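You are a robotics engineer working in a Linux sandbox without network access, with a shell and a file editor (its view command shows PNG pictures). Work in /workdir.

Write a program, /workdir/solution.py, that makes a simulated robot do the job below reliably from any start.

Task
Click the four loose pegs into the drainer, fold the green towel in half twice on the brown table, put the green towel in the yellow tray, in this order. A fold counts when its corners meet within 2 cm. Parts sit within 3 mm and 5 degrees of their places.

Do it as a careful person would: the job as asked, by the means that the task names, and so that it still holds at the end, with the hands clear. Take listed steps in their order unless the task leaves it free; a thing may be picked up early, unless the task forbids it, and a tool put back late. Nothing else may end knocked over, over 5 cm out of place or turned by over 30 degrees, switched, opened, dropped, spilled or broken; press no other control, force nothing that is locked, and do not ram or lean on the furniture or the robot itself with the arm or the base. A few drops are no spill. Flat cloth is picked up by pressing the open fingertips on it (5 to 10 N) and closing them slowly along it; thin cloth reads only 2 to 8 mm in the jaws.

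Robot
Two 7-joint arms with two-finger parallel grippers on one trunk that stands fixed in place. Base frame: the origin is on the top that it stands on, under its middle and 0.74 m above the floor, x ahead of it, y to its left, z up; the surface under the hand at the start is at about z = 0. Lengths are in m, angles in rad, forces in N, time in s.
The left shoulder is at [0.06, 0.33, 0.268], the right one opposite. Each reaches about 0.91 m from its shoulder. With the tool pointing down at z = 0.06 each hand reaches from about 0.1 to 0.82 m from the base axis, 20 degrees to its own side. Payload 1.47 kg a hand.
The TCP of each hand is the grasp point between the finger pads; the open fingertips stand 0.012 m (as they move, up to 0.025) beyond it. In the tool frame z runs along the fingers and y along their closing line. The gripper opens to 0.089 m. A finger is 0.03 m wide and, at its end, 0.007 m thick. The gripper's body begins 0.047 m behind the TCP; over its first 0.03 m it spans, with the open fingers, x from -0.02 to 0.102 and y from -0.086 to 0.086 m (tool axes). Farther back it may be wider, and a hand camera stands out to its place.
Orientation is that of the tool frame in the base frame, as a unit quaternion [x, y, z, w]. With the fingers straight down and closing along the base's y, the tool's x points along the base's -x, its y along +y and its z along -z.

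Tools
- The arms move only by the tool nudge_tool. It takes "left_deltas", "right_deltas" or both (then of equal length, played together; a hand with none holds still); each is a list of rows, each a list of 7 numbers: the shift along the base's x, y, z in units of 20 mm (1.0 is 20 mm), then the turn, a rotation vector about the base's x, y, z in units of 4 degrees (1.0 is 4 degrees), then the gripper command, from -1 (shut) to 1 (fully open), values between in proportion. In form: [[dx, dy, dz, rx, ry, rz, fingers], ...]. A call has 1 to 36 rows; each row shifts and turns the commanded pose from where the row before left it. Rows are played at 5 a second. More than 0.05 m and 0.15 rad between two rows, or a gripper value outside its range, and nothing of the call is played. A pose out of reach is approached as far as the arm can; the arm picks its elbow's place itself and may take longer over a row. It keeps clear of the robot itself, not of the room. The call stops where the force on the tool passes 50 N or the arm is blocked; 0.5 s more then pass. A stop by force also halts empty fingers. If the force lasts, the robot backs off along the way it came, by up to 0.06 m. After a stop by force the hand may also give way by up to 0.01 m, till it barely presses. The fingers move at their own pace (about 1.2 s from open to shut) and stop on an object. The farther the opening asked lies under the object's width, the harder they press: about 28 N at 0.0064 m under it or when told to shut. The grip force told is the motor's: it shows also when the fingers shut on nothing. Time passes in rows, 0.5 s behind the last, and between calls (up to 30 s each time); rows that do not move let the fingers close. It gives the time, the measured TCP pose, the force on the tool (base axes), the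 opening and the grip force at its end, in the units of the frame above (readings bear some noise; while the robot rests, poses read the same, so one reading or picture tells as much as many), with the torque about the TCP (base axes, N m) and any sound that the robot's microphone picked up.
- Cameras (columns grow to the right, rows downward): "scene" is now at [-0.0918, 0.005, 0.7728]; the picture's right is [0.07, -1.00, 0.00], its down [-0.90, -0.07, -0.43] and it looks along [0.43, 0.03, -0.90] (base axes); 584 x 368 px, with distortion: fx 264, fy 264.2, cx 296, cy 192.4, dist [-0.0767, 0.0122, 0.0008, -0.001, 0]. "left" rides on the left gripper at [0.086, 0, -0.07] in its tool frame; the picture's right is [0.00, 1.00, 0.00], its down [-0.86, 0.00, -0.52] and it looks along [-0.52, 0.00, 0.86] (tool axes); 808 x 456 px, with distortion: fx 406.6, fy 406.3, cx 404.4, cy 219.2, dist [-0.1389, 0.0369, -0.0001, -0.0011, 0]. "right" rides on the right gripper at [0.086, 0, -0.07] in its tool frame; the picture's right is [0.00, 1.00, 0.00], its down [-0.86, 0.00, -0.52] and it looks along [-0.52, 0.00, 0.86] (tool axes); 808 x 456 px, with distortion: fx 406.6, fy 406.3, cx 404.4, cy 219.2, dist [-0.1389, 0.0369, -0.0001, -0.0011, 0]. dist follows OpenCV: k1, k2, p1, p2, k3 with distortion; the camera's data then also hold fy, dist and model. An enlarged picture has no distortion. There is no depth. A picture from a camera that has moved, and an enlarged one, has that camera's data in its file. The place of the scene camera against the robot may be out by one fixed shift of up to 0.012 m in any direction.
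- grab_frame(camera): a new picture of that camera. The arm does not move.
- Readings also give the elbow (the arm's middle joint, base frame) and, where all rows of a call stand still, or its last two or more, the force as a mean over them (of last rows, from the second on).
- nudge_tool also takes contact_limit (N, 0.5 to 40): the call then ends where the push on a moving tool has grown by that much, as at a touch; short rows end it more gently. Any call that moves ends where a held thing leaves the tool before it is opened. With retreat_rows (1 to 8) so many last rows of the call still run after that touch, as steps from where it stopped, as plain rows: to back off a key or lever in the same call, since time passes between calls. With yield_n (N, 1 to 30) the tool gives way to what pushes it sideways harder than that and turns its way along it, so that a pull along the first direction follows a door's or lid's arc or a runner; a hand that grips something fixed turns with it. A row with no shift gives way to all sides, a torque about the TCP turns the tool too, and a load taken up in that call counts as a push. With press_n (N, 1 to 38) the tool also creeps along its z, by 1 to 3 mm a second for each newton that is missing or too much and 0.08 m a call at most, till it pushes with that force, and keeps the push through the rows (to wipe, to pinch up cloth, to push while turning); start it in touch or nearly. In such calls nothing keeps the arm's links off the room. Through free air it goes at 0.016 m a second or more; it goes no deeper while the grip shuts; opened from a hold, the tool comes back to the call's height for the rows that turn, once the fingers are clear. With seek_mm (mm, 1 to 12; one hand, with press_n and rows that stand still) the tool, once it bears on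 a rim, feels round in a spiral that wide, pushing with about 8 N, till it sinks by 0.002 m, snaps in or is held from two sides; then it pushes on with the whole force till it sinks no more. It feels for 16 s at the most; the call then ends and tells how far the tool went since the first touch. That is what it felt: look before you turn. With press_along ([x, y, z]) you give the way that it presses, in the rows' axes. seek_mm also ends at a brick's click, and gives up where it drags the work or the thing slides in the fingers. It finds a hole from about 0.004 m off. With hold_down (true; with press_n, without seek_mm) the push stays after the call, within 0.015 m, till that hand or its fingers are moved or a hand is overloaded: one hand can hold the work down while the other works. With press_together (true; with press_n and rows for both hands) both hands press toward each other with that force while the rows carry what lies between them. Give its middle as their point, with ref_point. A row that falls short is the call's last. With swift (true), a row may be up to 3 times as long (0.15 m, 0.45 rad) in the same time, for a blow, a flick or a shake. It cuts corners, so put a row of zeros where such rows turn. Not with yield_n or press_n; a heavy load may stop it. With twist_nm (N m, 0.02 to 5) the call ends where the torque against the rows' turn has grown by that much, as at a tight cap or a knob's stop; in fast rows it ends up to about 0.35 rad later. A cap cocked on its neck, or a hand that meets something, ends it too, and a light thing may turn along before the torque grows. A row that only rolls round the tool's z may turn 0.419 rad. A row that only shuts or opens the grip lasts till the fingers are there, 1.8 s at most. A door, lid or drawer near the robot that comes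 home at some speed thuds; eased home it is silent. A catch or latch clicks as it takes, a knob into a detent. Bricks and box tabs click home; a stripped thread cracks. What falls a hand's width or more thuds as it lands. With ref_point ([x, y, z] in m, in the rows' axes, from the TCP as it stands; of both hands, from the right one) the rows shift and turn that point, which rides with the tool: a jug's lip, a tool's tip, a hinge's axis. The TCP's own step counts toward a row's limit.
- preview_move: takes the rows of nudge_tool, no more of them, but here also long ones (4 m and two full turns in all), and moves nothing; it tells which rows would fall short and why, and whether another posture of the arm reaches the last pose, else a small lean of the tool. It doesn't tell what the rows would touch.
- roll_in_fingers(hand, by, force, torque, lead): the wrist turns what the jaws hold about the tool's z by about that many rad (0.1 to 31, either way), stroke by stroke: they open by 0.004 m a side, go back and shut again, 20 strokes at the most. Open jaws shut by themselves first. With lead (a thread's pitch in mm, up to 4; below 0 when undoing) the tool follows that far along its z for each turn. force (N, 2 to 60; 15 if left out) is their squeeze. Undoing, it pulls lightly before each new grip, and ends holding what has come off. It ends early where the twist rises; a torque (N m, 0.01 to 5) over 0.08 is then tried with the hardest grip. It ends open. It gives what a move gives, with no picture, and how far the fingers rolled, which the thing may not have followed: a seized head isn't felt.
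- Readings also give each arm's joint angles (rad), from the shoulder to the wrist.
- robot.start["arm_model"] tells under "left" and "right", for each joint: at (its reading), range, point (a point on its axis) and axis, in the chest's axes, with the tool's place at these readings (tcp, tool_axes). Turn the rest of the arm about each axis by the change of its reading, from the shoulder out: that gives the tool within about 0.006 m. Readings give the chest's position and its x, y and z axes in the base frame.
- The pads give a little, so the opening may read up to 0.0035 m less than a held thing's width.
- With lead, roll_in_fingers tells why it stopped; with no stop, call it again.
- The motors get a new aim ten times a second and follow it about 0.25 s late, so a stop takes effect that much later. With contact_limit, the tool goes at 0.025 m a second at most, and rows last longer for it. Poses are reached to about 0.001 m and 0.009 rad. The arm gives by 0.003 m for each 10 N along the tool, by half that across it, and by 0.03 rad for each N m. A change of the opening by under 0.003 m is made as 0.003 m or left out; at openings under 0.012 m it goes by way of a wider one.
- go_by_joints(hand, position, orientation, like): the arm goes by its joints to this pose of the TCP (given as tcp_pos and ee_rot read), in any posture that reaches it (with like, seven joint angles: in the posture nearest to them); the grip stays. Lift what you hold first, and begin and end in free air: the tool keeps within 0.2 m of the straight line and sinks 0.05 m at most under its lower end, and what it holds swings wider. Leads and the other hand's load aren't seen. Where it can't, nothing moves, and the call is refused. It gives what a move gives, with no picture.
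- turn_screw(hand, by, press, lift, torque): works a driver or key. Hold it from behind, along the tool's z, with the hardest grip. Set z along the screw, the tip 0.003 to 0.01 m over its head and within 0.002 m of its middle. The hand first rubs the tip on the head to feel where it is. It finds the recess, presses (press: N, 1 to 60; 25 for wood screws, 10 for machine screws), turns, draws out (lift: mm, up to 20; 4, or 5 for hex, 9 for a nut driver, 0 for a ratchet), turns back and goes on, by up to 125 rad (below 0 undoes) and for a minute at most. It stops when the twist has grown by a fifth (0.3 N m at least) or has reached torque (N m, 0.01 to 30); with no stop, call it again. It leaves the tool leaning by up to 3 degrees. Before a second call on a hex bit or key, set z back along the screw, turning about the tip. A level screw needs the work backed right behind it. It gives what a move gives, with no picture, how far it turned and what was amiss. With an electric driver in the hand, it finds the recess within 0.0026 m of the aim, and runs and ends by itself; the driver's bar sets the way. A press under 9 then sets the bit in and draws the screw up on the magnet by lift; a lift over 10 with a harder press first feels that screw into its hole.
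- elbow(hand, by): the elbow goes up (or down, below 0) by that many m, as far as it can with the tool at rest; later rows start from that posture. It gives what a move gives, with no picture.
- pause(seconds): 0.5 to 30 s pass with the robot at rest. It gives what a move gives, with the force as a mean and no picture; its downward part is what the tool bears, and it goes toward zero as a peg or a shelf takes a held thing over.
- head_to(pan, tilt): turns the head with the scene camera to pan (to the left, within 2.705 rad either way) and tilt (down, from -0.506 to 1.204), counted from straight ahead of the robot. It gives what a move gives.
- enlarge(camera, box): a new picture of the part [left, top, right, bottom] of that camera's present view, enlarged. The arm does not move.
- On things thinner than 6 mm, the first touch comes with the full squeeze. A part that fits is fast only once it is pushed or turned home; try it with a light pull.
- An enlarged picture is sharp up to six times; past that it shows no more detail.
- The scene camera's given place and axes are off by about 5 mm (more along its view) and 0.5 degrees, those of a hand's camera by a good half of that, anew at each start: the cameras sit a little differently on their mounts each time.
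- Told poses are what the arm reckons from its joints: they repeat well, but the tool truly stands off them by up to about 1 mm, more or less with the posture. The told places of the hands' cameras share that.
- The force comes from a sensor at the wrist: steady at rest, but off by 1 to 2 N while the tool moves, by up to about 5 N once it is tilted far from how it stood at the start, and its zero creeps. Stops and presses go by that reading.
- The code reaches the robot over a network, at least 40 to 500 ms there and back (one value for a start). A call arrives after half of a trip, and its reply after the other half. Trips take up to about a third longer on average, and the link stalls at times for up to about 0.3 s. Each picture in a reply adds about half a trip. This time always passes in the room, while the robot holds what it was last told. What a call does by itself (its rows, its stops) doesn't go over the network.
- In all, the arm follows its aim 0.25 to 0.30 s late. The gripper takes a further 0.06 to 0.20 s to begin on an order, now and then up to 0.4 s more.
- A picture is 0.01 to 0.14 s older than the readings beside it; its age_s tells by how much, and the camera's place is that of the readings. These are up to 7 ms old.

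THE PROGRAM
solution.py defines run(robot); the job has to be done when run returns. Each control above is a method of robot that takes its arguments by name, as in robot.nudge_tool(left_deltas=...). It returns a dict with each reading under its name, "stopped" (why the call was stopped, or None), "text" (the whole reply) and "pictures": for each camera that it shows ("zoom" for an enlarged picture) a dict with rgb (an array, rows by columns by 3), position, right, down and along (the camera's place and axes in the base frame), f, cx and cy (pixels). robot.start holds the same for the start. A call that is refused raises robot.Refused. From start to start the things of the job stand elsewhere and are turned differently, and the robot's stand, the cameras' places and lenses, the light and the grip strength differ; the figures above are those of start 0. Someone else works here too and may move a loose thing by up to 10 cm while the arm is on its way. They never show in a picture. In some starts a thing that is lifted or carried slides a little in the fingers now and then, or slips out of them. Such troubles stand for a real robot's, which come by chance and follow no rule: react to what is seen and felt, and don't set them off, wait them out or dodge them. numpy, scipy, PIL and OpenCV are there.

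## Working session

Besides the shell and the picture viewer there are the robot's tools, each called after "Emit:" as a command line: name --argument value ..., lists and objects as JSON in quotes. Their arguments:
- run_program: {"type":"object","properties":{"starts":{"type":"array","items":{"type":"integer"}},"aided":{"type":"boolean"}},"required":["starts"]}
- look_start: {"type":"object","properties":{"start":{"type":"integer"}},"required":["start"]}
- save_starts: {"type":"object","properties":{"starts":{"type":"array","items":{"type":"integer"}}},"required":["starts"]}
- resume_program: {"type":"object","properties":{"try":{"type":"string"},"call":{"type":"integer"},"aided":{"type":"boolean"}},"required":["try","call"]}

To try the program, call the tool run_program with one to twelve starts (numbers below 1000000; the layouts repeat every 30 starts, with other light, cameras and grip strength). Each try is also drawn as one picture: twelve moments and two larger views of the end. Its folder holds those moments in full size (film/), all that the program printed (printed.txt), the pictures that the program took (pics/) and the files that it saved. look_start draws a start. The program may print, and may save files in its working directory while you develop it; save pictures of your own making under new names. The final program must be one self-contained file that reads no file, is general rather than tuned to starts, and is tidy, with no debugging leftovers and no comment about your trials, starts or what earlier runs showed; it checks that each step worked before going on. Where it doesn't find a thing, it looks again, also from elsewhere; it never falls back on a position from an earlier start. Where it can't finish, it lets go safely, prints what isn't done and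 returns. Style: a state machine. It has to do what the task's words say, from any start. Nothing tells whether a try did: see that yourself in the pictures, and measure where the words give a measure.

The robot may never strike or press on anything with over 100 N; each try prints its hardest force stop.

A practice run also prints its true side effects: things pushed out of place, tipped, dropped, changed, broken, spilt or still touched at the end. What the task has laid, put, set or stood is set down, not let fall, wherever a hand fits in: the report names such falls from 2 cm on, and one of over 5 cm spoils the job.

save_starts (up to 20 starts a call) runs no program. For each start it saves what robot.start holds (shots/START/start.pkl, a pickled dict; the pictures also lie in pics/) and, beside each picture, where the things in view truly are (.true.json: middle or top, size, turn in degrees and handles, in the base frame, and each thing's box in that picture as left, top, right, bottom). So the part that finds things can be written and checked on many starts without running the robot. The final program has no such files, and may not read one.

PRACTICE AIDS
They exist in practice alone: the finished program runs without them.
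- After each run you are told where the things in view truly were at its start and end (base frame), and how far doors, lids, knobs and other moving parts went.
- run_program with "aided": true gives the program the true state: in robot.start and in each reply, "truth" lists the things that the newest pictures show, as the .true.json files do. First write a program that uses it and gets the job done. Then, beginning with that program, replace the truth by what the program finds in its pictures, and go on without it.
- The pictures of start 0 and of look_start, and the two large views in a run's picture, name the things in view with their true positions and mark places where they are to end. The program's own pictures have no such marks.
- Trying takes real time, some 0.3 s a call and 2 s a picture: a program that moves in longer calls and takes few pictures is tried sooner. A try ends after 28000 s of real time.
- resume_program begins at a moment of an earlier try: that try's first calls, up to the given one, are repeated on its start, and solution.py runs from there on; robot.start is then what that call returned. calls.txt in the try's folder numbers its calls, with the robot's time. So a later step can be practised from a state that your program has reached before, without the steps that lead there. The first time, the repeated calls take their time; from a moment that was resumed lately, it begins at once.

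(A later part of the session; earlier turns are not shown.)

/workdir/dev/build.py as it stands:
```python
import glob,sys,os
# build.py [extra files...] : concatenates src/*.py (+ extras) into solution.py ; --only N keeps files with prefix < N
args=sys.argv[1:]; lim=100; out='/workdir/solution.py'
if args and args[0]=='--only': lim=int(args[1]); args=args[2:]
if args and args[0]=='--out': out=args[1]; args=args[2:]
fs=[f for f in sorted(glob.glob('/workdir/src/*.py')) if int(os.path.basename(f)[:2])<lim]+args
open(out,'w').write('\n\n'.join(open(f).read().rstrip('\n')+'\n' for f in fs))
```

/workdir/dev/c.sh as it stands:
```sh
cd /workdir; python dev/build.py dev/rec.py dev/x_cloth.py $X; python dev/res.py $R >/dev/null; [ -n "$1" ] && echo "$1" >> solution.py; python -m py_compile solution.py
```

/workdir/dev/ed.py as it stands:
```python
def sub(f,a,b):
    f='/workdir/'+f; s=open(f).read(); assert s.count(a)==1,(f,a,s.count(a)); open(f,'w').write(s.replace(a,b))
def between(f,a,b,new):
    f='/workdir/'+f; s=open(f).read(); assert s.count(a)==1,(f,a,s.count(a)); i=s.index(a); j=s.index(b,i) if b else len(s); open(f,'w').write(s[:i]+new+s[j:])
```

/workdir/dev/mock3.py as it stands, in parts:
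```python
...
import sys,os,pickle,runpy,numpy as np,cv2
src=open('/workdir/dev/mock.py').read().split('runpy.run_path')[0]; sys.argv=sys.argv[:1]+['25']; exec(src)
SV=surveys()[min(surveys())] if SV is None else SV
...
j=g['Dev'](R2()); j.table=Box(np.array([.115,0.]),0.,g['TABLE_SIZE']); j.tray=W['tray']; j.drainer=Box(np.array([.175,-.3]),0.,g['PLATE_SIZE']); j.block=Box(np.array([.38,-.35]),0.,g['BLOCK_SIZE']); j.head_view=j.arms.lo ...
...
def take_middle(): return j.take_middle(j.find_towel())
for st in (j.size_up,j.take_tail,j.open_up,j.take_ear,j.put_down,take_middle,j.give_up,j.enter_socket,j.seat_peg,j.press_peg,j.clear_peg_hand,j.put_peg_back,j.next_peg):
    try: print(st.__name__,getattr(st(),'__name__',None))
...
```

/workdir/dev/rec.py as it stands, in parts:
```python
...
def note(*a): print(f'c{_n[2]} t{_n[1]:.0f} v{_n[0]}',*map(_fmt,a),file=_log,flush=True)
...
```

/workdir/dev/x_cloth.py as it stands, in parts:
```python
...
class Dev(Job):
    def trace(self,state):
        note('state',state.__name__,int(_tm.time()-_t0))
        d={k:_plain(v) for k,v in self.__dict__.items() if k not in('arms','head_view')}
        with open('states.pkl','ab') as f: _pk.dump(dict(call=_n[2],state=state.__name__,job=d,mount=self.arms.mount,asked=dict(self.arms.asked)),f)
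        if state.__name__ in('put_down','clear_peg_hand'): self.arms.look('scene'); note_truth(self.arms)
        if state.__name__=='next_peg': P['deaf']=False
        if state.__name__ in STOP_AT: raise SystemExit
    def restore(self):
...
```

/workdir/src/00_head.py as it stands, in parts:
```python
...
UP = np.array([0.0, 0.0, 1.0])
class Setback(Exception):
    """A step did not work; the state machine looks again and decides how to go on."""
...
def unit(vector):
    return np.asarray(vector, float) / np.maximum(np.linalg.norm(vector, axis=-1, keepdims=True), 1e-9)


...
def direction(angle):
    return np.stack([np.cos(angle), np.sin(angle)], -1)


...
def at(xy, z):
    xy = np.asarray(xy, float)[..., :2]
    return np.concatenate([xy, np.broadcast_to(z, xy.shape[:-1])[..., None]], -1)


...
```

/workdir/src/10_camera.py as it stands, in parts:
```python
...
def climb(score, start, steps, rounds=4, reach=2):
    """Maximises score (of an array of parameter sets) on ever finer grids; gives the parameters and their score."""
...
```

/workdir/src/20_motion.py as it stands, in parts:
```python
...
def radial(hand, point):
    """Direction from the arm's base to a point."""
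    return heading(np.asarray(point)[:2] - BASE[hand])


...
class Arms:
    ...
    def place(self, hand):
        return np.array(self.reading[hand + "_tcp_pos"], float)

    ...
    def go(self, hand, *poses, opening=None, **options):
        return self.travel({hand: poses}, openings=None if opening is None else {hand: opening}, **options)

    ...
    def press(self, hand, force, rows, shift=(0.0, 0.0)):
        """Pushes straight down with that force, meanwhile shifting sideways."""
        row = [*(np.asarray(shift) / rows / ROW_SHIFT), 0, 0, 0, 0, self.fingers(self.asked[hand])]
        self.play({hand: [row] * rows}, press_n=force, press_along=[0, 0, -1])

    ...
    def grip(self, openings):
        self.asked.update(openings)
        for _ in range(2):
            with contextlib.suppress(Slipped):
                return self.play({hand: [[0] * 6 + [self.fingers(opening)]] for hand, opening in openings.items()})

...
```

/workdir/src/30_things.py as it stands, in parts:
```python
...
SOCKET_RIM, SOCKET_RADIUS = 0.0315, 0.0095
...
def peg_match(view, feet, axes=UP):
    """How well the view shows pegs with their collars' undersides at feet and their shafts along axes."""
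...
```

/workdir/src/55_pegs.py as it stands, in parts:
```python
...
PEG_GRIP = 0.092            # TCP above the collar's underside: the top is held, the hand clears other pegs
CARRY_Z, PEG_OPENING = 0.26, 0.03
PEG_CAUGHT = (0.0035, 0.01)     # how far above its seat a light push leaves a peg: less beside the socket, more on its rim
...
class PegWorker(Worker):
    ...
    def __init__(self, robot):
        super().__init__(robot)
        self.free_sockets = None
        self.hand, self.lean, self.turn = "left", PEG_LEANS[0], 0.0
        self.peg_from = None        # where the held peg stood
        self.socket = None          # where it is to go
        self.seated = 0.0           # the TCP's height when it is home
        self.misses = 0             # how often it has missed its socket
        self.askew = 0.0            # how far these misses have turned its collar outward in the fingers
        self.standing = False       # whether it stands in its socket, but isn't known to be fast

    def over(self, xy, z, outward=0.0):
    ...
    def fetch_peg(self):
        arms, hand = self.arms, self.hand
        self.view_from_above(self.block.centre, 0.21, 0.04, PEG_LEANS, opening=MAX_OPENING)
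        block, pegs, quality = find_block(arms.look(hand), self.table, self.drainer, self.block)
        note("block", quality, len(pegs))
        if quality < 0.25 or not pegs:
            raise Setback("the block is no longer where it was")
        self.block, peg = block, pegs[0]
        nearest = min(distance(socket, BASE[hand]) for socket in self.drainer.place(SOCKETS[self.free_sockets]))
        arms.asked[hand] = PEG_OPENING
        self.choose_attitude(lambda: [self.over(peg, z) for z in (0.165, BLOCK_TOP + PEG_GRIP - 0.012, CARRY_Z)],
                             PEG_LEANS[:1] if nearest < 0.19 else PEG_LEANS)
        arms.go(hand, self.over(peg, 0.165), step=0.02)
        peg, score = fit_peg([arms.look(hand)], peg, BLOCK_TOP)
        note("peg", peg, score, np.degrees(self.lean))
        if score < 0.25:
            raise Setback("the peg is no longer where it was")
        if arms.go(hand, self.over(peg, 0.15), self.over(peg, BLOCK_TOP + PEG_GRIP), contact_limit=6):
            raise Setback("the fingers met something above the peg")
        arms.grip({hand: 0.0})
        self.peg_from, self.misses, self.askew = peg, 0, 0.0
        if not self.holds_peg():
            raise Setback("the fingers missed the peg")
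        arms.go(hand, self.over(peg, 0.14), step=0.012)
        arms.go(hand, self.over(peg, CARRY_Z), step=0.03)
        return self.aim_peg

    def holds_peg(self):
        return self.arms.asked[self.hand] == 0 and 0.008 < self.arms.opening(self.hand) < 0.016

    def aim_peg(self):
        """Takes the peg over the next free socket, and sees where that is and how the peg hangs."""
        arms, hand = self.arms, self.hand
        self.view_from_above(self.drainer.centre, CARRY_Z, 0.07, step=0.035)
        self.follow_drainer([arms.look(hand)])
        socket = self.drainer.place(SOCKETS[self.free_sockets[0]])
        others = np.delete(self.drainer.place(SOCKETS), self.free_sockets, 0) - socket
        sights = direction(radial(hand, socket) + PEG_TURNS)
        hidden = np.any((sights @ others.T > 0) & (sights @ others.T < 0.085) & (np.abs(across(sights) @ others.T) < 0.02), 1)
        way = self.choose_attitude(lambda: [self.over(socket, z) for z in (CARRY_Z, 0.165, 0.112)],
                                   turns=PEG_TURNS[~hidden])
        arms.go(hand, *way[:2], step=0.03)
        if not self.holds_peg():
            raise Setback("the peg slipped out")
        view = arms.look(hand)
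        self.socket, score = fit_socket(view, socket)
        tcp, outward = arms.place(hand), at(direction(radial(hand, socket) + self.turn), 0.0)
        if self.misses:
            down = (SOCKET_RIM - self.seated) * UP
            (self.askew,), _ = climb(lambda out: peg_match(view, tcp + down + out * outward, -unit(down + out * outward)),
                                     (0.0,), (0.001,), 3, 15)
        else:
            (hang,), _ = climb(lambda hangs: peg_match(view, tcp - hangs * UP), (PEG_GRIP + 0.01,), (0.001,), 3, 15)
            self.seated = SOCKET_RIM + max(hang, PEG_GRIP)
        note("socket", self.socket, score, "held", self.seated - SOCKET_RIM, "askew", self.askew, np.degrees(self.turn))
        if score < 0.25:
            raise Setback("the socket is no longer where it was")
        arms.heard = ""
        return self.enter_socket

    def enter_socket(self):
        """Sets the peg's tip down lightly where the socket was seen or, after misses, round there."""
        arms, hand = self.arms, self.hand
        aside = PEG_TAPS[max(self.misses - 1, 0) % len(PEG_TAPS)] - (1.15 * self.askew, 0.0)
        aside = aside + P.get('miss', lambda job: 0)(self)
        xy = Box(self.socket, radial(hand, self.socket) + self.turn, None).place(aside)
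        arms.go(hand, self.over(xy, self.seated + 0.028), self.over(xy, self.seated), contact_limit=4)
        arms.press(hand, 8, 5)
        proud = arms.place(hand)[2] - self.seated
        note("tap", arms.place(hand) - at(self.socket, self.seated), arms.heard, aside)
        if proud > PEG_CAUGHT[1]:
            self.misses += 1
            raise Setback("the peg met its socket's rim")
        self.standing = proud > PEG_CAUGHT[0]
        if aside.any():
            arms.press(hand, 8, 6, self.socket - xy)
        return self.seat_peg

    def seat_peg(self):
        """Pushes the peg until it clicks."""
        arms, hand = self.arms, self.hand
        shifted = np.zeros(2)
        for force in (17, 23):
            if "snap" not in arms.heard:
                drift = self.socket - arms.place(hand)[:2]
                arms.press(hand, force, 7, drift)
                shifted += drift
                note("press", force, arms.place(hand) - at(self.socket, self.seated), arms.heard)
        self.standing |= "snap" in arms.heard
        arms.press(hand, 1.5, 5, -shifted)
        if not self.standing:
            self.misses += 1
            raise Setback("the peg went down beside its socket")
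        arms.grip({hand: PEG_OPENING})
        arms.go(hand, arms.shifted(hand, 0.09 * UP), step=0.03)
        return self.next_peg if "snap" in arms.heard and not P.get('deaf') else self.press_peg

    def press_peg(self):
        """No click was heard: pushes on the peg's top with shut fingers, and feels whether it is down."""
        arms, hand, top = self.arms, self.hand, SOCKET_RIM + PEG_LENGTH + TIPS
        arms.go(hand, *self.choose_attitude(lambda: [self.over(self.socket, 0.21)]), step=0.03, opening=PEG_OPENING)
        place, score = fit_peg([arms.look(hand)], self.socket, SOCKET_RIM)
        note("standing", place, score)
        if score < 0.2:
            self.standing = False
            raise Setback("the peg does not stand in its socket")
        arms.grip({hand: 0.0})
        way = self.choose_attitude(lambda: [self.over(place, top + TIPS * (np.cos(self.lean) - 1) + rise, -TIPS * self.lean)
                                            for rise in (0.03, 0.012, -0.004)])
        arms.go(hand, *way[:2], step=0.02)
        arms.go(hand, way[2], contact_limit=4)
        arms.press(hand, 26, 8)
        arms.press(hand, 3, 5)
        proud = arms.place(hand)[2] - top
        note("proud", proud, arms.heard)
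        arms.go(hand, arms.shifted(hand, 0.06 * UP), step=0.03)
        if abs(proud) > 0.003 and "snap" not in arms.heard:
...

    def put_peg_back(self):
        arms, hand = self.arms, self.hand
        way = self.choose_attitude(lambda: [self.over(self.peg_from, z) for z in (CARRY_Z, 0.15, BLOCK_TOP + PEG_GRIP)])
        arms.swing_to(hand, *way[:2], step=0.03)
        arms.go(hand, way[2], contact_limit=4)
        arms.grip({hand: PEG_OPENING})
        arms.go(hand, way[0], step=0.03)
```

```bash
cd /workdir && cat > /tmp/e5.py <<'E'
import sys; sys.path.insert(0,'/workdir/dev')
from ed import *
f='src/55_pegs.py'
sub(f,'''        self.standing = False       # whether it stands in its socket, but isn't known to be fast
''','')
between(f,'''        tcp, outward = arms.place(hand), at(''','''        if score < 0.25:
            raise Setback("the socket is no''','''        tcp, outward = arms.place(hand), at(direction(radial(hand, socket) + self.turn), 0.0)

        def hanging(trials):
            collars = trials @ np.array([-UP, outward * (self.misses > 0)])
            return peg_match(view, tcp + collars, -unit(collars))

        (hang, askew), _ = climb(hanging, (PEG_GRIP + 0.008, 0.0), (0.001, 0.001), 3, 15)
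        self.seated, self.askew = SOCKET_RIM + max(hang, PEG_GRIP), askew * (self.misses > 0)
        note("socket", self.socket, score, "held", hang, "askew", self.askew, np.degrees(self.turn))
''')
sub(f,'''        self.peg_from, self.misses, self.askew = peg, 0, 0.0
''','''        self.peg_from, self.misses = peg, 0
''')
sub(f,'''            raise Setback("the socket is no longer where it was")
        arms.heard = ""
''','''            raise Setback("the socket is no longer where it was")
''')
sub(f,'''        proud = arms.place(hand)[2] - self.seated
        note("tap"''','''        note("tap"''')
sub(f,'''        if proud > PEG_CAUGHT[1]:
''','''        if self.proud() > PEG_CAUGHT[1]:
''')
sub(f,'''        self.standing = proud > PEG_CAUGHT[0]
''','')
sub(f,'''    def aim_peg(self):''','''    def proud(self):
        """How far the held peg stands above its seat."""
        return self.arms.place(self.hand)[2] - self.seated

    def aim_peg(self):''')
between(f,'''    def seat_peg(self):''','''    def put_peg_back(self):''','''    def seat_peg(self):
        """Pushes the peg until it is heard to click, or is felt to sink to its seat."""
        arms, hand = self.arms, self.hand
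        caught, shifted = self.proud() > PEG_CAUGHT[0], np.zeros(2)
        for force in (17, 23):
            if "snap" not in arms.heard:
                drift = self.socket - arms.place(hand)[:2]
                arms.press(hand, force, 7, drift)
                shifted += drift
                note("press", force, arms.place(hand) - at(self.socket, self.seated), arms.heard)
        arms.press(hand, 1.5, 5, -shifted)
        note("proud", self.proud())
        if "snap" in arms.heard or (caught and abs(self.proud()) < 0.002):
            return self.leave_peg
        self.misses += 1
        raise Setback("the peg did not click")

    def leave_peg(self):
        arms, hand = self.arms, self.hand
        arms.grip({hand: PEG_OPENING})
        arms.go(hand, arms.shifted(hand, 0.09 * UP), step=0.03)
        arms.heard = ""
        self.free_sockets.pop(0)
        return self.fetch_peg if self.free_sockets else self.pegs_done

    def clear_peg_hand(self):
        """After a setback: lifts the hand clear, with its peg unless that has clicked."""
        arms, hand = self.arms, self.hand
        if "snap" in arms.heard:
            return self.leave_peg
        if not self.holds_peg():
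            arms.grip({hand: PEG_OPENING})
        rise = CARRY_Z - 0.02 - arms.place(hand)[2]
        if rise > 0:
            arms.go(hand, arms.shifted(hand, rise * UP), step=0.02, slack=0.03)
        return self.aim_peg if self.holds_peg() else self.survey

''')
sub(f,'''        return self.aim_peg

    def holds_peg''','''        return self.aim_peg

    def holds_peg''')
sub(f,'''        arms.grip({hand: 0.0})
        self.peg_from''','''        arms.grip({hand: 0.0})
        self.peg_from''')
sub('dev/mock3.py','j.press_peg,','')
sub('dev/mock3.py','j.next_peg','j.leave_peg')
sub('dev/x_cloth.py',"        if state.__name__=='next_peg': P['deaf']=False\n",'')
E
python /tmp/e5.py; sed -n 88,125p src/55_pegs.py
```

```text
        if score < 0.25:
            raise Setback("the peg is no longer where it was")
        if arms.go(hand, self.over(peg, 0.15), self.over(peg, BLOCK_TOP + PEG_GRIP), contact_limit=6):
            raise Setback("the fingers met something above the peg")
        arms.grip({hand: 0.0})
        self.peg_from, self.misses = peg, 0
        if not self.holds_peg():
            raise Setback("the fingers missed the peg")
        arms.go(hand, self.over(peg, 0.14), step=0.012)
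        arms.go(hand, self.over(peg, CARRY_Z), step=0.03)
        return self.aim_peg

    def holds_peg(self):
        return self.arms.asked[self.hand] == 0 and 0.008 < self.arms.opening(self.hand) < 0.016

    def proud(self):
        """How far the held peg stands above its seat."""
        return self.arms.place(self.hand)[2] - self.seated

    def aim_peg(self):
        """Takes the peg over the next free socket, and sees where that is and how the peg hangs."""
        arms, hand = self.arms, self.hand
        self.view_from_above(self.drainer.centre, CARRY_Z, 0.07, step=0.035)
        self.follow_drainer([arms.look(hand)])
        socket = self.drainer.place(SOCKETS[self.free_sockets[0]])
        others = np.delete(self.drainer.place(SOCKETS), self.free_sockets, 0) - socket
        sights = direction(radial(hand, socket) + PEG_TURNS)
        hidden = np.any((sights @ others.T > 0) & (sights @ others.T < 0.085) & (np.abs(across(sights) @ others.T) < 0.02), 1)
        way = self.choose_attitude(lambda: [self.over(socket, z) for z in (CARRY_Z, 0.165, 0.112)],
                                   turns=PEG_TURNS[~hidden])
        arms.go(hand, *way[:2], step=0.03)
        if not self.holds_peg():
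            raise Setback("the peg slipped out")
        view = arms.look(hand)
        self.socket, score = fit_socket(view, socket)
        tcp, outward = arms.place(hand), at(direction(radial(hand, socket) + self.turn), 0.0)

        def hanging(trials):
```

```bash
cd /workdir && cat > /tmp/e6.py <<'E'
import sys; sys.path.insert(0,'/workdir/dev')
from ed import *
f='src/55_pegs.py'
sub(f,"np.array([-UP, outward * (self.misses > 0)])","np.array([-UP, outward])")
sub(f,'''        (hang, askew), _ = climb(hanging, (PEG_GRIP + 0.008, 0.0), (0.001, 0.001), 3, 15)
        self.seated, self.askew = SOCKET_RIM + max(hang, PEG_GRIP), askew * (self.misses > 0)
''','''        (hang, self.askew), _ = climb(hanging, (PEG_GRIP + 0.008, 0.0), (0.001, 0.001 if self.misses else 0.0), 3, 15)
        self.seated = SOCKET_RIM + max(hang, PEG_GRIP)
''')
sub(f,'''        rise = CARRY_Z - 0.02 - arms.place(hand)[2]
        if rise > 0:''','''        rise = CARRY_Z - arms.place(hand)[2]
        if rise > 0.005:''')
E
python /tmp/e6.py; python dev/build.py dev/rec.py dev/x_cloth.py; echo "TIME_LIMIT=950" >> solution.py; python dev/mock3.py 2>&1 | cut -c1-160 | grep -v "^c[0-9]" | head -40 | tr '\n' ';'
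cat >> solution.py <<'E'
P['miss']=lambda j: np.array((-.004,-.004)) if j.misses==0 and len(j.free_sockets)==4 else 0
E
```

```text
make_room;size_up;open_up;size_up;fold_once;draw_back;fold_twice;the towel's end is not held by both its layers, lying flat;carry;check_towel;towel_done;size_up open_up;take_tail open_up;open_up take_ear;take_ear size_up;put_down make_room;take_middle take_tail;give_up None;enter_socket seat_peg;seat_peg the peg did not click;clear_peg_hand survey;put_peg_back None;leave_peg fetch_peg;16,-0.181] (0 );;
```

Emit:
run_program --starts '[396,398,406,371,363,364,403,405,407,412,416,417]' --aided true

```text
start 396: the program ran to its end; ended at 537 s after 338 calls; force stops 0; side effects: none; picture: runs/072_start396/film.png
truly, at the start (base frame, m): drainer peg middle [0.405, -0.026, 0.061], turned 102.0 degrees; drainer peg middle [0.356, -0.037, 0.061], turned 102.0 degrees; drainer peg middle [0.394, 0.023, 0.061], turned 102.0 degrees; drainer peg middle [0.345, 0.012, 0.061], turned 102.0 degrees; green towel middle [0.267, 0.178, 0.022], its own corners [[0.361, 0.233, 0.001], [0.278, 0.245, 0.001], [0.163, 0.209, 0.001], [0.224, 0.197, 0.033]], 21% lying open; brown table top [0.115, 0.18, 0.0], turned -90.0 degrees; peg block middle [0.375, -0.007, 0.01], turned 102.0 degrees; yellow tray middle [0.155, 0.533, 0.011], turned 81.0 degrees; glassware drainer middle [0.175, -0.105, 0.064], turned 90.0 degrees
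truly, at the end (base frame, m): drainer peg middle [0.174, -0.134, 0.073], turned 121.0 degrees; drainer peg middle [0.175, -0.076, 0.073], turned 122.0 degrees; drainer peg middle [0.231, -0.134, 0.073], turned 103.0 degrees; drainer peg middle [0.231, -0.076, 0.073], turned 105.0 degrees; green towel middle [0.164, 0.542, 0.008], its own corners [[0.241, 0.474, 0.017], [0.246, 0.473, 0.015], [0.242, 0.461, 0.008], [0.241, 0.468, 0.006]], 27% lying open; brown table top [0.115, 0.18, 0.0], turned -90.0 degrees; yellow tray top [0.159, 0.543, 0.004], turned -99.0 degrees; peg block middle [0.375, -0.007, 0.01], turned 102.0 degrees; glassware drainer middle [0.175, -0.105, 0.064], turned 90.0 degrees; yellow tray middle [0.159, 0.543, 0.011], turned 81.0 degrees
setback: the peg met its socket's rim
done

start 398: the program ran to its end; ended at 269 s after 254 calls; force stops 0; side effects: none; picture: runs/072_start398/film.png
truly, at the start (base frame, m): drainer peg middle [0.408, -0.569, 0.061], turned 83.0 degrees; drainer peg middle [0.358, -0.562, 0.061], turned 83.0 degrees; drainer peg middle [0.414, -0.519, 0.061], turned 83.0 degrees; drainer peg middle [0.365, -0.513, 0.061], turned 83.0 degrees; green towel middle [0.254, -0.255, 0.021], its own corners [[0.357, -0.202, 0.001], [0.262, -0.198, 0.001], [0.147, -0.242, 0.001], [0.205, -0.242, 0.038]], 19% lying open; brown table top [0.115, -0.27, 0.0], turned -90.0 degrees; yellow tray top [0.248, 0.058, 0.004], turned -93.0 degrees; peg block middle [0.386, -0.541, 0.01], turned 83.0 degrees; yellow tray middle [0.248, 0.058, 0.011], turned 87.0 degrees; glassware drainer middle [0.175, -0.555, 0.064], turned 90.0 degrees
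truly, at the end (base frame, m): drainer peg middle [0.175, -0.526, 0.073], turned 56.0 degrees; drainer peg middle [0.231, -0.584, 0.073], turned 81.0 degrees; drainer peg middle [0.258, -0.567, 0.023], turned 79.0 degrees; drainer peg middle [0.175, -0.584, 0.073], turned 45.0 degrees; green towel middle [0.254, -0.255, 0.021], its own corners [[0.357, -0.202, 0.001], [0.262, -0.198, 0.001], [0.147, -0.242, 0.001], [0.205, -0.242, 0.038]], 19% lying open; brown table top [0.115, -0.27, 0.0], turned -90.0 degrees; yellow tray top [0.258, 0.058, 0.004], turned -94.0 degrees; peg block middle [0.386, -0.541, 0.01], turned 83.0 degrees; glassware drainer middle [0.175, -0.555, 0.064], turned 90.0 degrees; yellow tray middle [0.258, 0.058, 0.011], turned 86.0 degrees
setback: the peg met its socket's rim
setback: stopped in row 6 (right hand): the held thing left the tool; the commanded pose is now the measured one
setback: no peg was found
setback: no peg was found
setback: no peg was found
setback: no peg was found
setback: no peg was found
setback: no peg was found
setback: no peg was found
setback: no peg was found
setback: no peg was found
setback: no peg was found
setback: no peg was found
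setback: no peg was found
setback: no peg was found
not done: the pegs are not all clicked into the drainer; the towel does not lie folded twice in the tray

start 406: the program ran to its end; ended at 499 s after 322 calls; force stops 0; side effects: none; picture: runs/072_start406/film.png
truly, at the start (base frame, m): drainer peg middle [0.461, -0.504, 0.061], turned 83.0 degrees; drainer peg middle [0.411, -0.497, 0.061], turned 83.0 degrees; drainer peg middle [0.467, -0.454, 0.061], turned 83.0 degrees; drainer peg middle [0.417, -0.448, 0.061], turned 83.0 degrees; green towel middle [0.314, -0.308, 0.022], its own corners [[0.411, -0.286, 0.001], [0.339, -0.25, 0.001], [0.203, -0.32, 0.001], [0.254, -0.272, 0.019]], 20% lying open; yellow tray top [0.316, 0.042, 0.004], turned -112.0 degrees; yellow tray middle [0.316, 0.042, 0.011], turned 68.0 degrees; glassware drainer middle [0.225, -0.555, 0.064], turned 90.0 degrees; peg block middle [0.439, -0.476, 0.01], turned 83.0 degrees
truly, at the end (base frame, m): drainer peg middle [0.281, -0.584, 0.073], turned 56.0 degrees; drainer peg middle [0.281, -0.526, 0.073], turned 64.0 degrees; drainer peg middle [0.225, -0.526, 0.073], turned 52.0 degrees; drainer peg middle [0.225, -0.584, 0.073], turned 47.0 degrees; green towel middle [0.321, 0.034, 0.007], its own corners [[0.382, -0.055, 0.005], [0.38, -0.057, 0.005], [0.385, -0.059, 0.008], [0.379, -0.056, 0.021]], 27% lying open; brown table top [0.165, -0.27, 0.0], turned -90.0 degrees; yellow tray top [0.323, 0.038, 0.004], turned -111.0 degrees; peg block middle [0.44, -0.476, 0.01], turned 83.0 degrees; glassware drainer middle [0.225, -0.555, 0.064], turned 90.0 degrees; yellow tray middle [0.323, 0.038, 0.011], turned 69.0 degrees
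setback: the peg met its socket's rim
done

start 371: the program ran to its end; ended at 1044 s after 512 calls; force stops 0; side effects: none; picture: runs/072_start371/film.png
truly, at the start (base frame, m): drainer peg middle [0.451, -0.383, 0.061], turned 69.0 degrees; drainer peg middle [0.405, -0.365, 0.061], turned 69.0 degrees; drainer peg middle [0.469, -0.337, 0.061], turned 69.0 degrees; drainer peg middle [0.423, -0.318, 0.061], turned 69.0 degrees; green towel middle [0.229, -0.167, 0.022], its own corners [[0.331, -0.164, 0.001], [0.246, -0.119, 0.001], [0.11, -0.165, 0.001], [0.204, -0.133, 0.036]], 19% lying open; brown table top [0.165, -0.17, 0.0], turned -90.0 degrees; yellow tray top [0.259, 0.089, 0.004], turned -106.0 degrees; glassware drainer middle [0.225, -0.455, 0.064], turned 90.0 degrees; peg block middle [0.437, -0.351, 0.01], turned 69.0 degrees; yellow tray middle [0.259, 0.089, 0.011], turned 74.0 degrees
truly, at the end (base frame, m): drainer peg middle [0.225, -0.484, 0.073], turned 33.0 degrees; drainer peg middle [0.281, -0.426, 0.073], turned 51.0 degrees; drainer peg middle [0.225, -0.426, 0.073], turned 41.0 degrees; drainer peg middle [0.281, -0.484, 0.073], turned 35.0 degrees; green towel middle [0.277, -0.041, 0.009], its own corners [[0.437, 0.09, 0.001], [0.28, 0.131, 0.017], [0.28, -0.206, 0.014], [0.294, -0.198, 0.011]], 51% lying open; brown table top [0.165, -0.17, 0.0], turned -90.0 degrees; yellow tray top [0.367, 0.343, 0.004], turned 180.0 degrees; yellow tray middle [0.367, 0.343, 0.011], turned 0.0 degrees; peg block middle [0.437, -0.351, 0.01], turned 69.0 degrees; glassware drainer middle [0.225, -0.455, 0.064], turned 90.0 degrees
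setback: the peg met its socket's rim
not done: the towel does not lie folded twice in the tray; the tray has not been slid back to its place

start 363: the program ran to its end; ended at 1069 s after 577 calls; force stops 0; side effects: none; picture: runs/072_start363/film.png
truly, at the start (base frame, m): drainer peg middle [0.438, -0.373, 0.061], turned 122.0 degrees; drainer peg middle [0.395, -0.4, 0.061], turned 122.0 degrees; drainer peg middle [0.411, -0.331, 0.061], turned 122.0 degrees; drainer peg middle [0.369, -0.357, 0.061], turned 122.0 degrees; green towel middle [0.181, -0.195, 0.021], its own corners [[0.285, -0.178, 0.001], [0.205, -0.139, 0.001], [0.071, -0.148, 0.001], [0.146, -0.167, 0.032]], 23% lying open; brown table top [0.165, -0.17, 0.0], turned -90.0 degrees; yellow tray top [0.227, 0.077, 0.004], turned -86.0 degrees; glassware drainer middle [0.225, -0.455, 0.064], turned 90.0 degrees; peg block middle [0.403, -0.365, 0.01], turned 122.0 degrees; yellow tray middle [0.227, 0.077, 0.011], turned 94.0 degrees
truly, at the end (base frame, m): drainer peg middle [0.225, -0.426, 0.073], turned 103.0 degrees; drainer peg middle [0.281, -0.426, 0.073], turned 111.0 degrees; drainer peg middle [0.225, -0.484, 0.073], turned 80.0 degrees; drainer peg middle [0.281, -0.484, 0.073], turned 96.0 degrees; green towel middle [0.334, -0.008, 0.002], its own corners [[0.287, -0.198, 0.006], [0.44, -0.155, 0.003], [0.455, 0.181, 0.001], [0.285, 0.175, 0.01]], 80% lying open; brown table top [0.165, -0.17, 0.0], turned -90.0 degrees; yellow tray top [0.368, 0.35, 0.004], turned 0.0 degrees; peg block middle [0.403, -0.365, 0.01], turned 123.0 degrees; yellow tray middle [0.368, 0.35, 0.011], turned -180.0 degrees; glassware drainer middle [0.225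, -0.455, 0.064], turned 90.0 degrees
setback: the peg met its socket's rim
setback: the towel's end does not lie on the tray's rim
not done: the towel does not lie folded twice in the tray; the tray has not been slid back to its place

start 364: the program ran to its end; ended at 898 s after 534 calls; force stops 0; side effects: none; picture: runs/072_start364/film.png
truly, at the start (base frame, m): drainer peg middle [0.025, 0.147, 0.061], turned -104.0 degrees; drainer peg middle [0.073, 0.134, 0.061], turned -104.0 degrees; drainer peg middle [0.013, 0.098, 0.061], turned -104.0 degrees; drainer peg middle [0.061, 0.086, 0.061], turned -104.0 degrees; green towel middle [0.142, -0.173, 0.021], its own corners [[0.047, -0.173, 0.001], [0.126, -0.221, 0.001], [0.262, -0.211, 0.001], [0.193, -0.211, 0.024]], 20% lying open; brown table top [0.285, -0.18, 0.0], turned 90.0 degrees; yellow tray top [0.294, -0.476, 0.004], turned 116.0 degrees; glassware drainer middle [0.225, 0.105, 0.064], turned -90.0 degrees; yellow tray middle [0.294, -0.476, 0.011], turned -64.0 degrees
truly, at the end (base frame, m): drainer peg middle [0.225, 0.134, 0.073], turned -29.0 degrees; drainer peg middle [0.225, 0.076, 0.073], turned -74.0 degrees; drainer peg middle [0.169, 0.134, 0.073], turned -88.0 degrees; drainer peg middle [0.169, 0.076, 0.073], turned -82.0 degrees; green towel middle [0.307, -0.482, 0.008], its own corners [[0.353, -0.38, 0.009], [0.358, -0.382, 0.005], [0.359, -0.389, 0.006], [0.36, -0.391, 0.005]], 28% lying open; brown table top [0.285, -0.18, 0.0], turned 90.0 degrees; yellow tray top [0.303, -0.484, 0.004], turned 116.0 degrees; yellow tray middle [0.303, -0.484, 0.011], turned -64.0 degrees; glassware drainer middle [0.225, 0.105, 0.064], turned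 -90.0 degrees; peg block middle [0.043, 0.116, 0.01], turned -104.0 degrees
setback: the peg met its socket's rim
setback: the towel's end does not lie on the tray's rim
done

start 403: the program ran to its end; ended at 784 s after 461 calls; force stops 0; side effects: none; picture: runs/072_start403/film.png
truly, at the start (base frame, m): drainer peg middle [0.007, 0.182, 0.061], turned -100.0 degrees; drainer peg middle [0.057, 0.174, 0.061], turned -100.0 degrees; drainer peg middle [-0.001, 0.132, 0.061], turned -100.0 degrees; drainer peg middle [0.048, 0.124, 0.061], turned -100.0 degrees; green towel middle [0.22, -0.077, 0.025], its own corners [[0.113, -0.133, 0.001], [0.209, -0.131, 0.001], [0.339, -0.073, 0.001], [0.244, -0.117, 0.02]], 19% lying open; brown table top [0.285, -0.08, 0.0], turned 90.0 degrees; yellow tray top [0.272, -0.448, 0.004], turned 80.0 degrees; glassware drainer middle [0.225, 0.205, 0.064], turned -90.0 degrees; yellow tray middle [0.272, -0.448, 0.011], turned -100.0 degrees
truly, at the end (base frame, m): drainer peg middle [0.169, 0.234, 0.073], turned -55.0 degrees; drainer peg middle [0.17, 0.176, 0.073], turned -65.0 degrees; drainer peg middle [0.225, 0.176, 0.073], turned -60.0 degrees; drainer peg middle [0.225, 0.234, 0.073], turned -41.0 degrees; green towel middle [0.275, -0.451, 0.007], its own corners [[0.177, -0.495, 0.007], [0.177, -0.492, 0.005], [0.174, -0.5, 0.015], [0.174, -0.498, 0.009]], 27% lying open; brown table top [0.285, -0.08, 0.0], turned 90.0 degrees; yellow tray top [0.28, -0.453, 0.004], turned 80.0 degrees; yellow tray middle [0.28, -0.453, 0.011], turned -100.0 degrees; glassware drainer middle [0.225, 0.205, 0.064], turned -90.0 degrees; peg block middle [0.028, 0.153, 0.01], turned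 -99.0 degrees
setback: the peg met its socket's rim
done

start 405: the program ran to its end; ended at 521 s after 330 calls; force stops 0; side effects: none; picture: runs/072_start405/film.png
truly, at the start (base frame, m): drainer peg middle [0.03, 0.146, 0.061], turned -92.0 degrees; drainer peg middle [0.08, 0.145, 0.061], turned -92.0 degrees; drainer peg middle [0.028, 0.096, 0.061], turned -92.0 degrees; drainer peg middle [0.078, 0.095, 0.061], turned -92.0 degrees; green towel middle [0.236, -0.116, 0.022], its own corners [[0.126, -0.159, 0.001], [0.215, -0.166, 0.001], [0.358, -0.126, 0.001], [0.258, -0.147, 0.037]], 19% lying open; brown table top [0.285, -0.18, 0.0], turned 90.0 degrees; yellow tray top [0.291, -0.439, 0.004], turned 105.0 degrees; glassware drainer middle [0.225, 0.105, 0.064], turned -90.0 degrees; yellow tray middle [0.291, -0.439, 0.011], turned -75.0 degrees; peg block middle [0.054, 0.12, 0.01], turned -92.0 degrees
truly, at the end (base frame, m): drainer peg middle [0.169, 0.134, 0.073], turned -50.0 degrees; drainer peg middle [0.225, 0.134, 0.073], turned -36.0 degrees; drainer peg middle [0.169, 0.077, 0.073], turned -56.0 degrees; drainer peg middle [0.225, 0.076, 0.073], turned -67.0 degrees; green towel middle [0.303, -0.444, 0.008], its own corners [[0.378, -0.368, 0.005], [0.376, -0.365, 0.006], [0.382, -0.358, 0.007], [0.374, -0.37, 0.009]], 27% lying open; brown table top [0.285, -0.18, 0.0], turned 90.0 degrees; yellow tray top [0.3, -0.445, 0.004], turned 105.0 degrees; yellow tray middle [0.3, -0.445, 0.011], turned -75.0 degrees; glassware drainer middle [0.225, 0.105, 0.064], turned -90.0 degrees; peg block middle [0.054, 0.12, 0.01], turned -92.0 degrees
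setback: the peg met its socket's rim
done

start 407: the program ran to its end; ended at 987 s after 592 calls; force stops 0; side effects: none; picture: runs/072_start407/film.png
truly, at the start (base frame, m): drainer peg middle [0.395, -0.541, 0.061], turned 95.0 degrees; drainer peg middle [0.345, -0.545, 0.061], turned 95.0 degrees; drainer peg middle [0.391, -0.491, 0.061], turned 95.0 degrees; drainer peg middle [0.341, -0.495, 0.061], turned 95.0 degrees; green towel middle [0.266, -0.268, 0.018], its own corners [[0.37, -0.22, 0.001], [0.274, -0.216, 0.001], [0.161, -0.239, 0.001], [0.22, -0.265, 0.029]], 20% lying open; brown table top [0.115, -0.22, 0.0], turned -90.0 degrees; yellow tray top [0.23, 0.111, 0.004], turned -58.0 degrees; glassware drainer middle [0.175, -0.505, 0.064], turned 90.0 degrees; yellow tray middle [0.23, 0.111, 0.011], turned 122.0 degrees; peg block middle [0.368, -0.518, 0.01], turned 95.0 degrees
truly, at the end (base frame, m): drainer peg middle [0.23, -0.476, 0.073], turned 89.0 degrees; drainer peg middle [0.175, -0.534, 0.073], turned 73.0 degrees; drainer peg middle [0.175, -0.476, 0.073], turned 69.0 degrees; drainer peg middle [0.231, -0.534, 0.073], turned 77.0 degrees; green towel middle [0.352, 0.006, 0.004], its own corners [[0.285, -0.178, 0.004], [0.287, -0.176, 0.003], [0.298, 0.175, 0.029], [0.295, 0.164, 0.035]], 48% lying open; brown table top [0.115, -0.22, 0.0], turned -90.0 degrees; yellow tray top [0.344, 0.301, 0.004], turned 0.0 degrees; yellow tray middle [0.344, 0.301, 0.011], turned -180.0 degrees; peg block middle [0.367, -0.518, 0.01], turned 94.0 degrees; glassware drainer middle [0.175, -0.505, 0.064], turned 90.0 degrees
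setback: the peg met its socket's rim
setback: the towel's end does not lie on the tray's rim
setback: the towel's end does not lie on the tray's rim
not done: the towel does not lie folded twice in the tray; the tray has not been slid back to its place

start 412: the program ran to its end; ended at 991 s after 541 calls; force stops 0; side effects: none; picture: runs/072_start412/film.png
truly, at the start (base frame, m): drainer peg middle [0.021, 0.176, 0.061], turned -109.0 degrees; drainer peg middle [0.068, 0.16, 0.061], turned -109.0 degrees; drainer peg middle [0.004, 0.129, 0.061], turned -109.0 degrees; drainer peg middle [0.051, 0.113, 0.061], turned -109.0 degrees; green towel middle [0.251, -0.082, 0.021], its own corners [[0.157, -0.08, 0.001], [0.245, -0.133, 0.001], [0.377, -0.077, 0.001], [0.288, -0.132, 0.003]], 20% lying open; brown table top [0.285, -0.08, 0.0], turned 90.0 degrees; yellow tray top [0.291, -0.394, 0.004], turned 115.0 degrees; glassware drainer middle [0.225, 0.205, 0.064], turned -90.0 degrees; yellow tray middle [0.291, -0.394, 0.011], turned -65.0 degrees
truly, at the end (base frame, m): drainer peg middle [0.225, 0.234, 0.073], turned -36.0 degrees; drainer peg middle [0.226, 0.176, 0.073], turned -61.0 degrees; drainer peg middle [0.169, 0.234, 0.073], turned -55.0 degrees; drainer peg middle [0.169, 0.176, 0.073], turned -70.0 degrees; green towel middle [0.377, -0.159, 0.005], its own corners [[0.326, -0.324, 0.032], [0.329, -0.31, 0.023], [0.3, 0.02, 0.007], [0.31, 0.022, 0.006]], 48% lying open; brown table top [0.285, -0.08, 0.0], turned 90.0 degrees; yellow tray top [0.368, -0.455, 0.004], turned 180.0 degrees; yellow tray middle [0.368, -0.455, 0.011], turned 0.0 degrees; glassware drainer middle [0.225, 0.205, 0.064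], turned -90.0 degrees; peg block middle [0.036, 0.144, 0.01], turned -109.0 degrees
setback: the peg met its socket's rim
setback: the towel slipped out
not done: the towel does not lie folded twice in the tray; the tray has not been slid back to its place

start 416: the program ran to its end; ended at 844 s after 458 calls; force stops 0; side effects: none; picture: runs/072_start416/film.png
truly, at the start (base frame, m): drainer peg middle [0.016, 0.191, 0.061], turned -101.0 degrees; drainer peg middle [0.065, 0.181, 0.061], turned -101.0 degrees; drainer peg middle [0.006, 0.141, 0.061], turned -101.0 degrees; drainer peg middle [0.055, 0.132, 0.061], turned -101.0 degrees; green towel middle [0.171, -0.011, 0.019], its own corners [[0.068, -0.027, 0.001], [0.154, -0.065, 0.001], [0.292, -0.036, 0.001], [0.202, -0.048, 0.033]], 20% lying open; brown table top [0.285, -0.08, 0.0], turned 90.0 degrees; yellow tray top [0.279, -0.387, 0.004], turned 67.0 degrees; glassware drainer middle [0.225, 0.205, 0.064], turned -90.0 degrees
truly, at the end (base frame, m): drainer peg middle [0.225, 0.176, 0.073], turned -33.0 degrees; drainer peg middle [0.225, 0.234, 0.073], turned -45.0 degrees; drainer peg middle [0.169, 0.234, 0.073], turned -60.0 degrees; drainer peg middle [0.169, 0.176, 0.073], turned -68.0 degrees; green towel middle [0.283, -0.388, 0.008], its own corners [[0.176, -0.416, 0.007], [0.178, -0.413, 0.005], [0.177, -0.415, 0.016], [0.178, -0.414, 0.01]], 27% lying open; brown table top [0.285, -0.08, 0.0], turned 90.0 degrees; yellow tray top [0.288, -0.387, 0.004], turned 67.0 degrees; yellow tray middle [0.288, -0.387, 0.011], turned -113.0 degrees; glassware drainer middle [0.225, 0.205, 0.064], turned -90.0 degrees; peg block middle [0.035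, 0.161, 0.01], turned -100.0 degrees
setback: the peg met its socket's rim
done

start 417: the program ran to its end; ended at 345 s after 253 calls; force stops 1, the hardest at 59 N; side effects: none; picture: runs/072_start417/film.png
truly, at the start (base frame, m): drainer peg middle [0.398, -0.001, 0.061], turned 101.0 degrees; drainer peg middle [0.349, -0.011, 0.061], turned 101.0 degrees; drainer peg middle [0.389, 0.048, 0.061], turned 101.0 degrees; drainer peg middle [0.34, 0.038, 0.061], turned 101.0 degrees; green towel middle [0.197, 0.201, 0.022], its own corners [[0.297, 0.248, 0.001], [0.202, 0.26, 0.001], [0.084, 0.207, 0.002], [0.156, 0.214, 0.037]], 20% lying open; brown table top [0.115, 0.18, 0.0], turned -90.0 degrees; peg block middle [0.369, 0.019, 0.01], turned 101.0 degrees; yellow tray middle [0.144, 0.555, 0.011], turned 94.0 degrees
truly, at the end (base frame, m): drainer peg middle [0.241, 0.066, 0.008], turned 131.0 degrees; drainer peg middle [0.23, -0.133, 0.073], turned 82.0 degrees; drainer peg middle [0.175, -0.134, 0.073], turned 59.0 degrees; drainer peg middle [0.175, -0.076, 0.073], turned 98.0 degrees; green towel middle [0.195, 0.197, 0.019], its own corners [[0.297, 0.248, 0.001], [0.202, 0.26, 0.001], [0.081, 0.2, 0.007], [0.148, 0.203, 0.035]], 22% lying open; brown table top [0.115, 0.18, 0.0], turned -90.0 degrees; yellow tray top [0.144, 0.555, 0.004], turned -86.0 degrees; yellow tray middle [0.144, 0.555, 0.011], turned 94.0 degrees; glassware drainer middle [0.175, -0.105, 0.064], turned 90.0 degrees; peg block middle [0.37, 0.019, 0.01], turned 101.0 degrees
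setback: the peg met its socket's rim
setback: stopped in row 6 (left hand): the held thing left the tool; the commanded pose is now the measured one
setback: no peg was found
setback: no peg was found
setback: no peg was found
setback: no peg was found
setback: no peg was found
setback: no peg was found
setback: no peg was found
setback: no peg was found
setback: no peg was found
setback: no peg was found
setback: no peg was found
setback: no peg was found
setback: no peg was found
while clearing away: stopped in row 19 (right hand): the force on the tool passed its limit at 59 N (the readings are from after the stop); the commanded pose is now the measured one
not done: the pegs are not all clicked into the drainer; the towel does not lie folded twice in the tray
```

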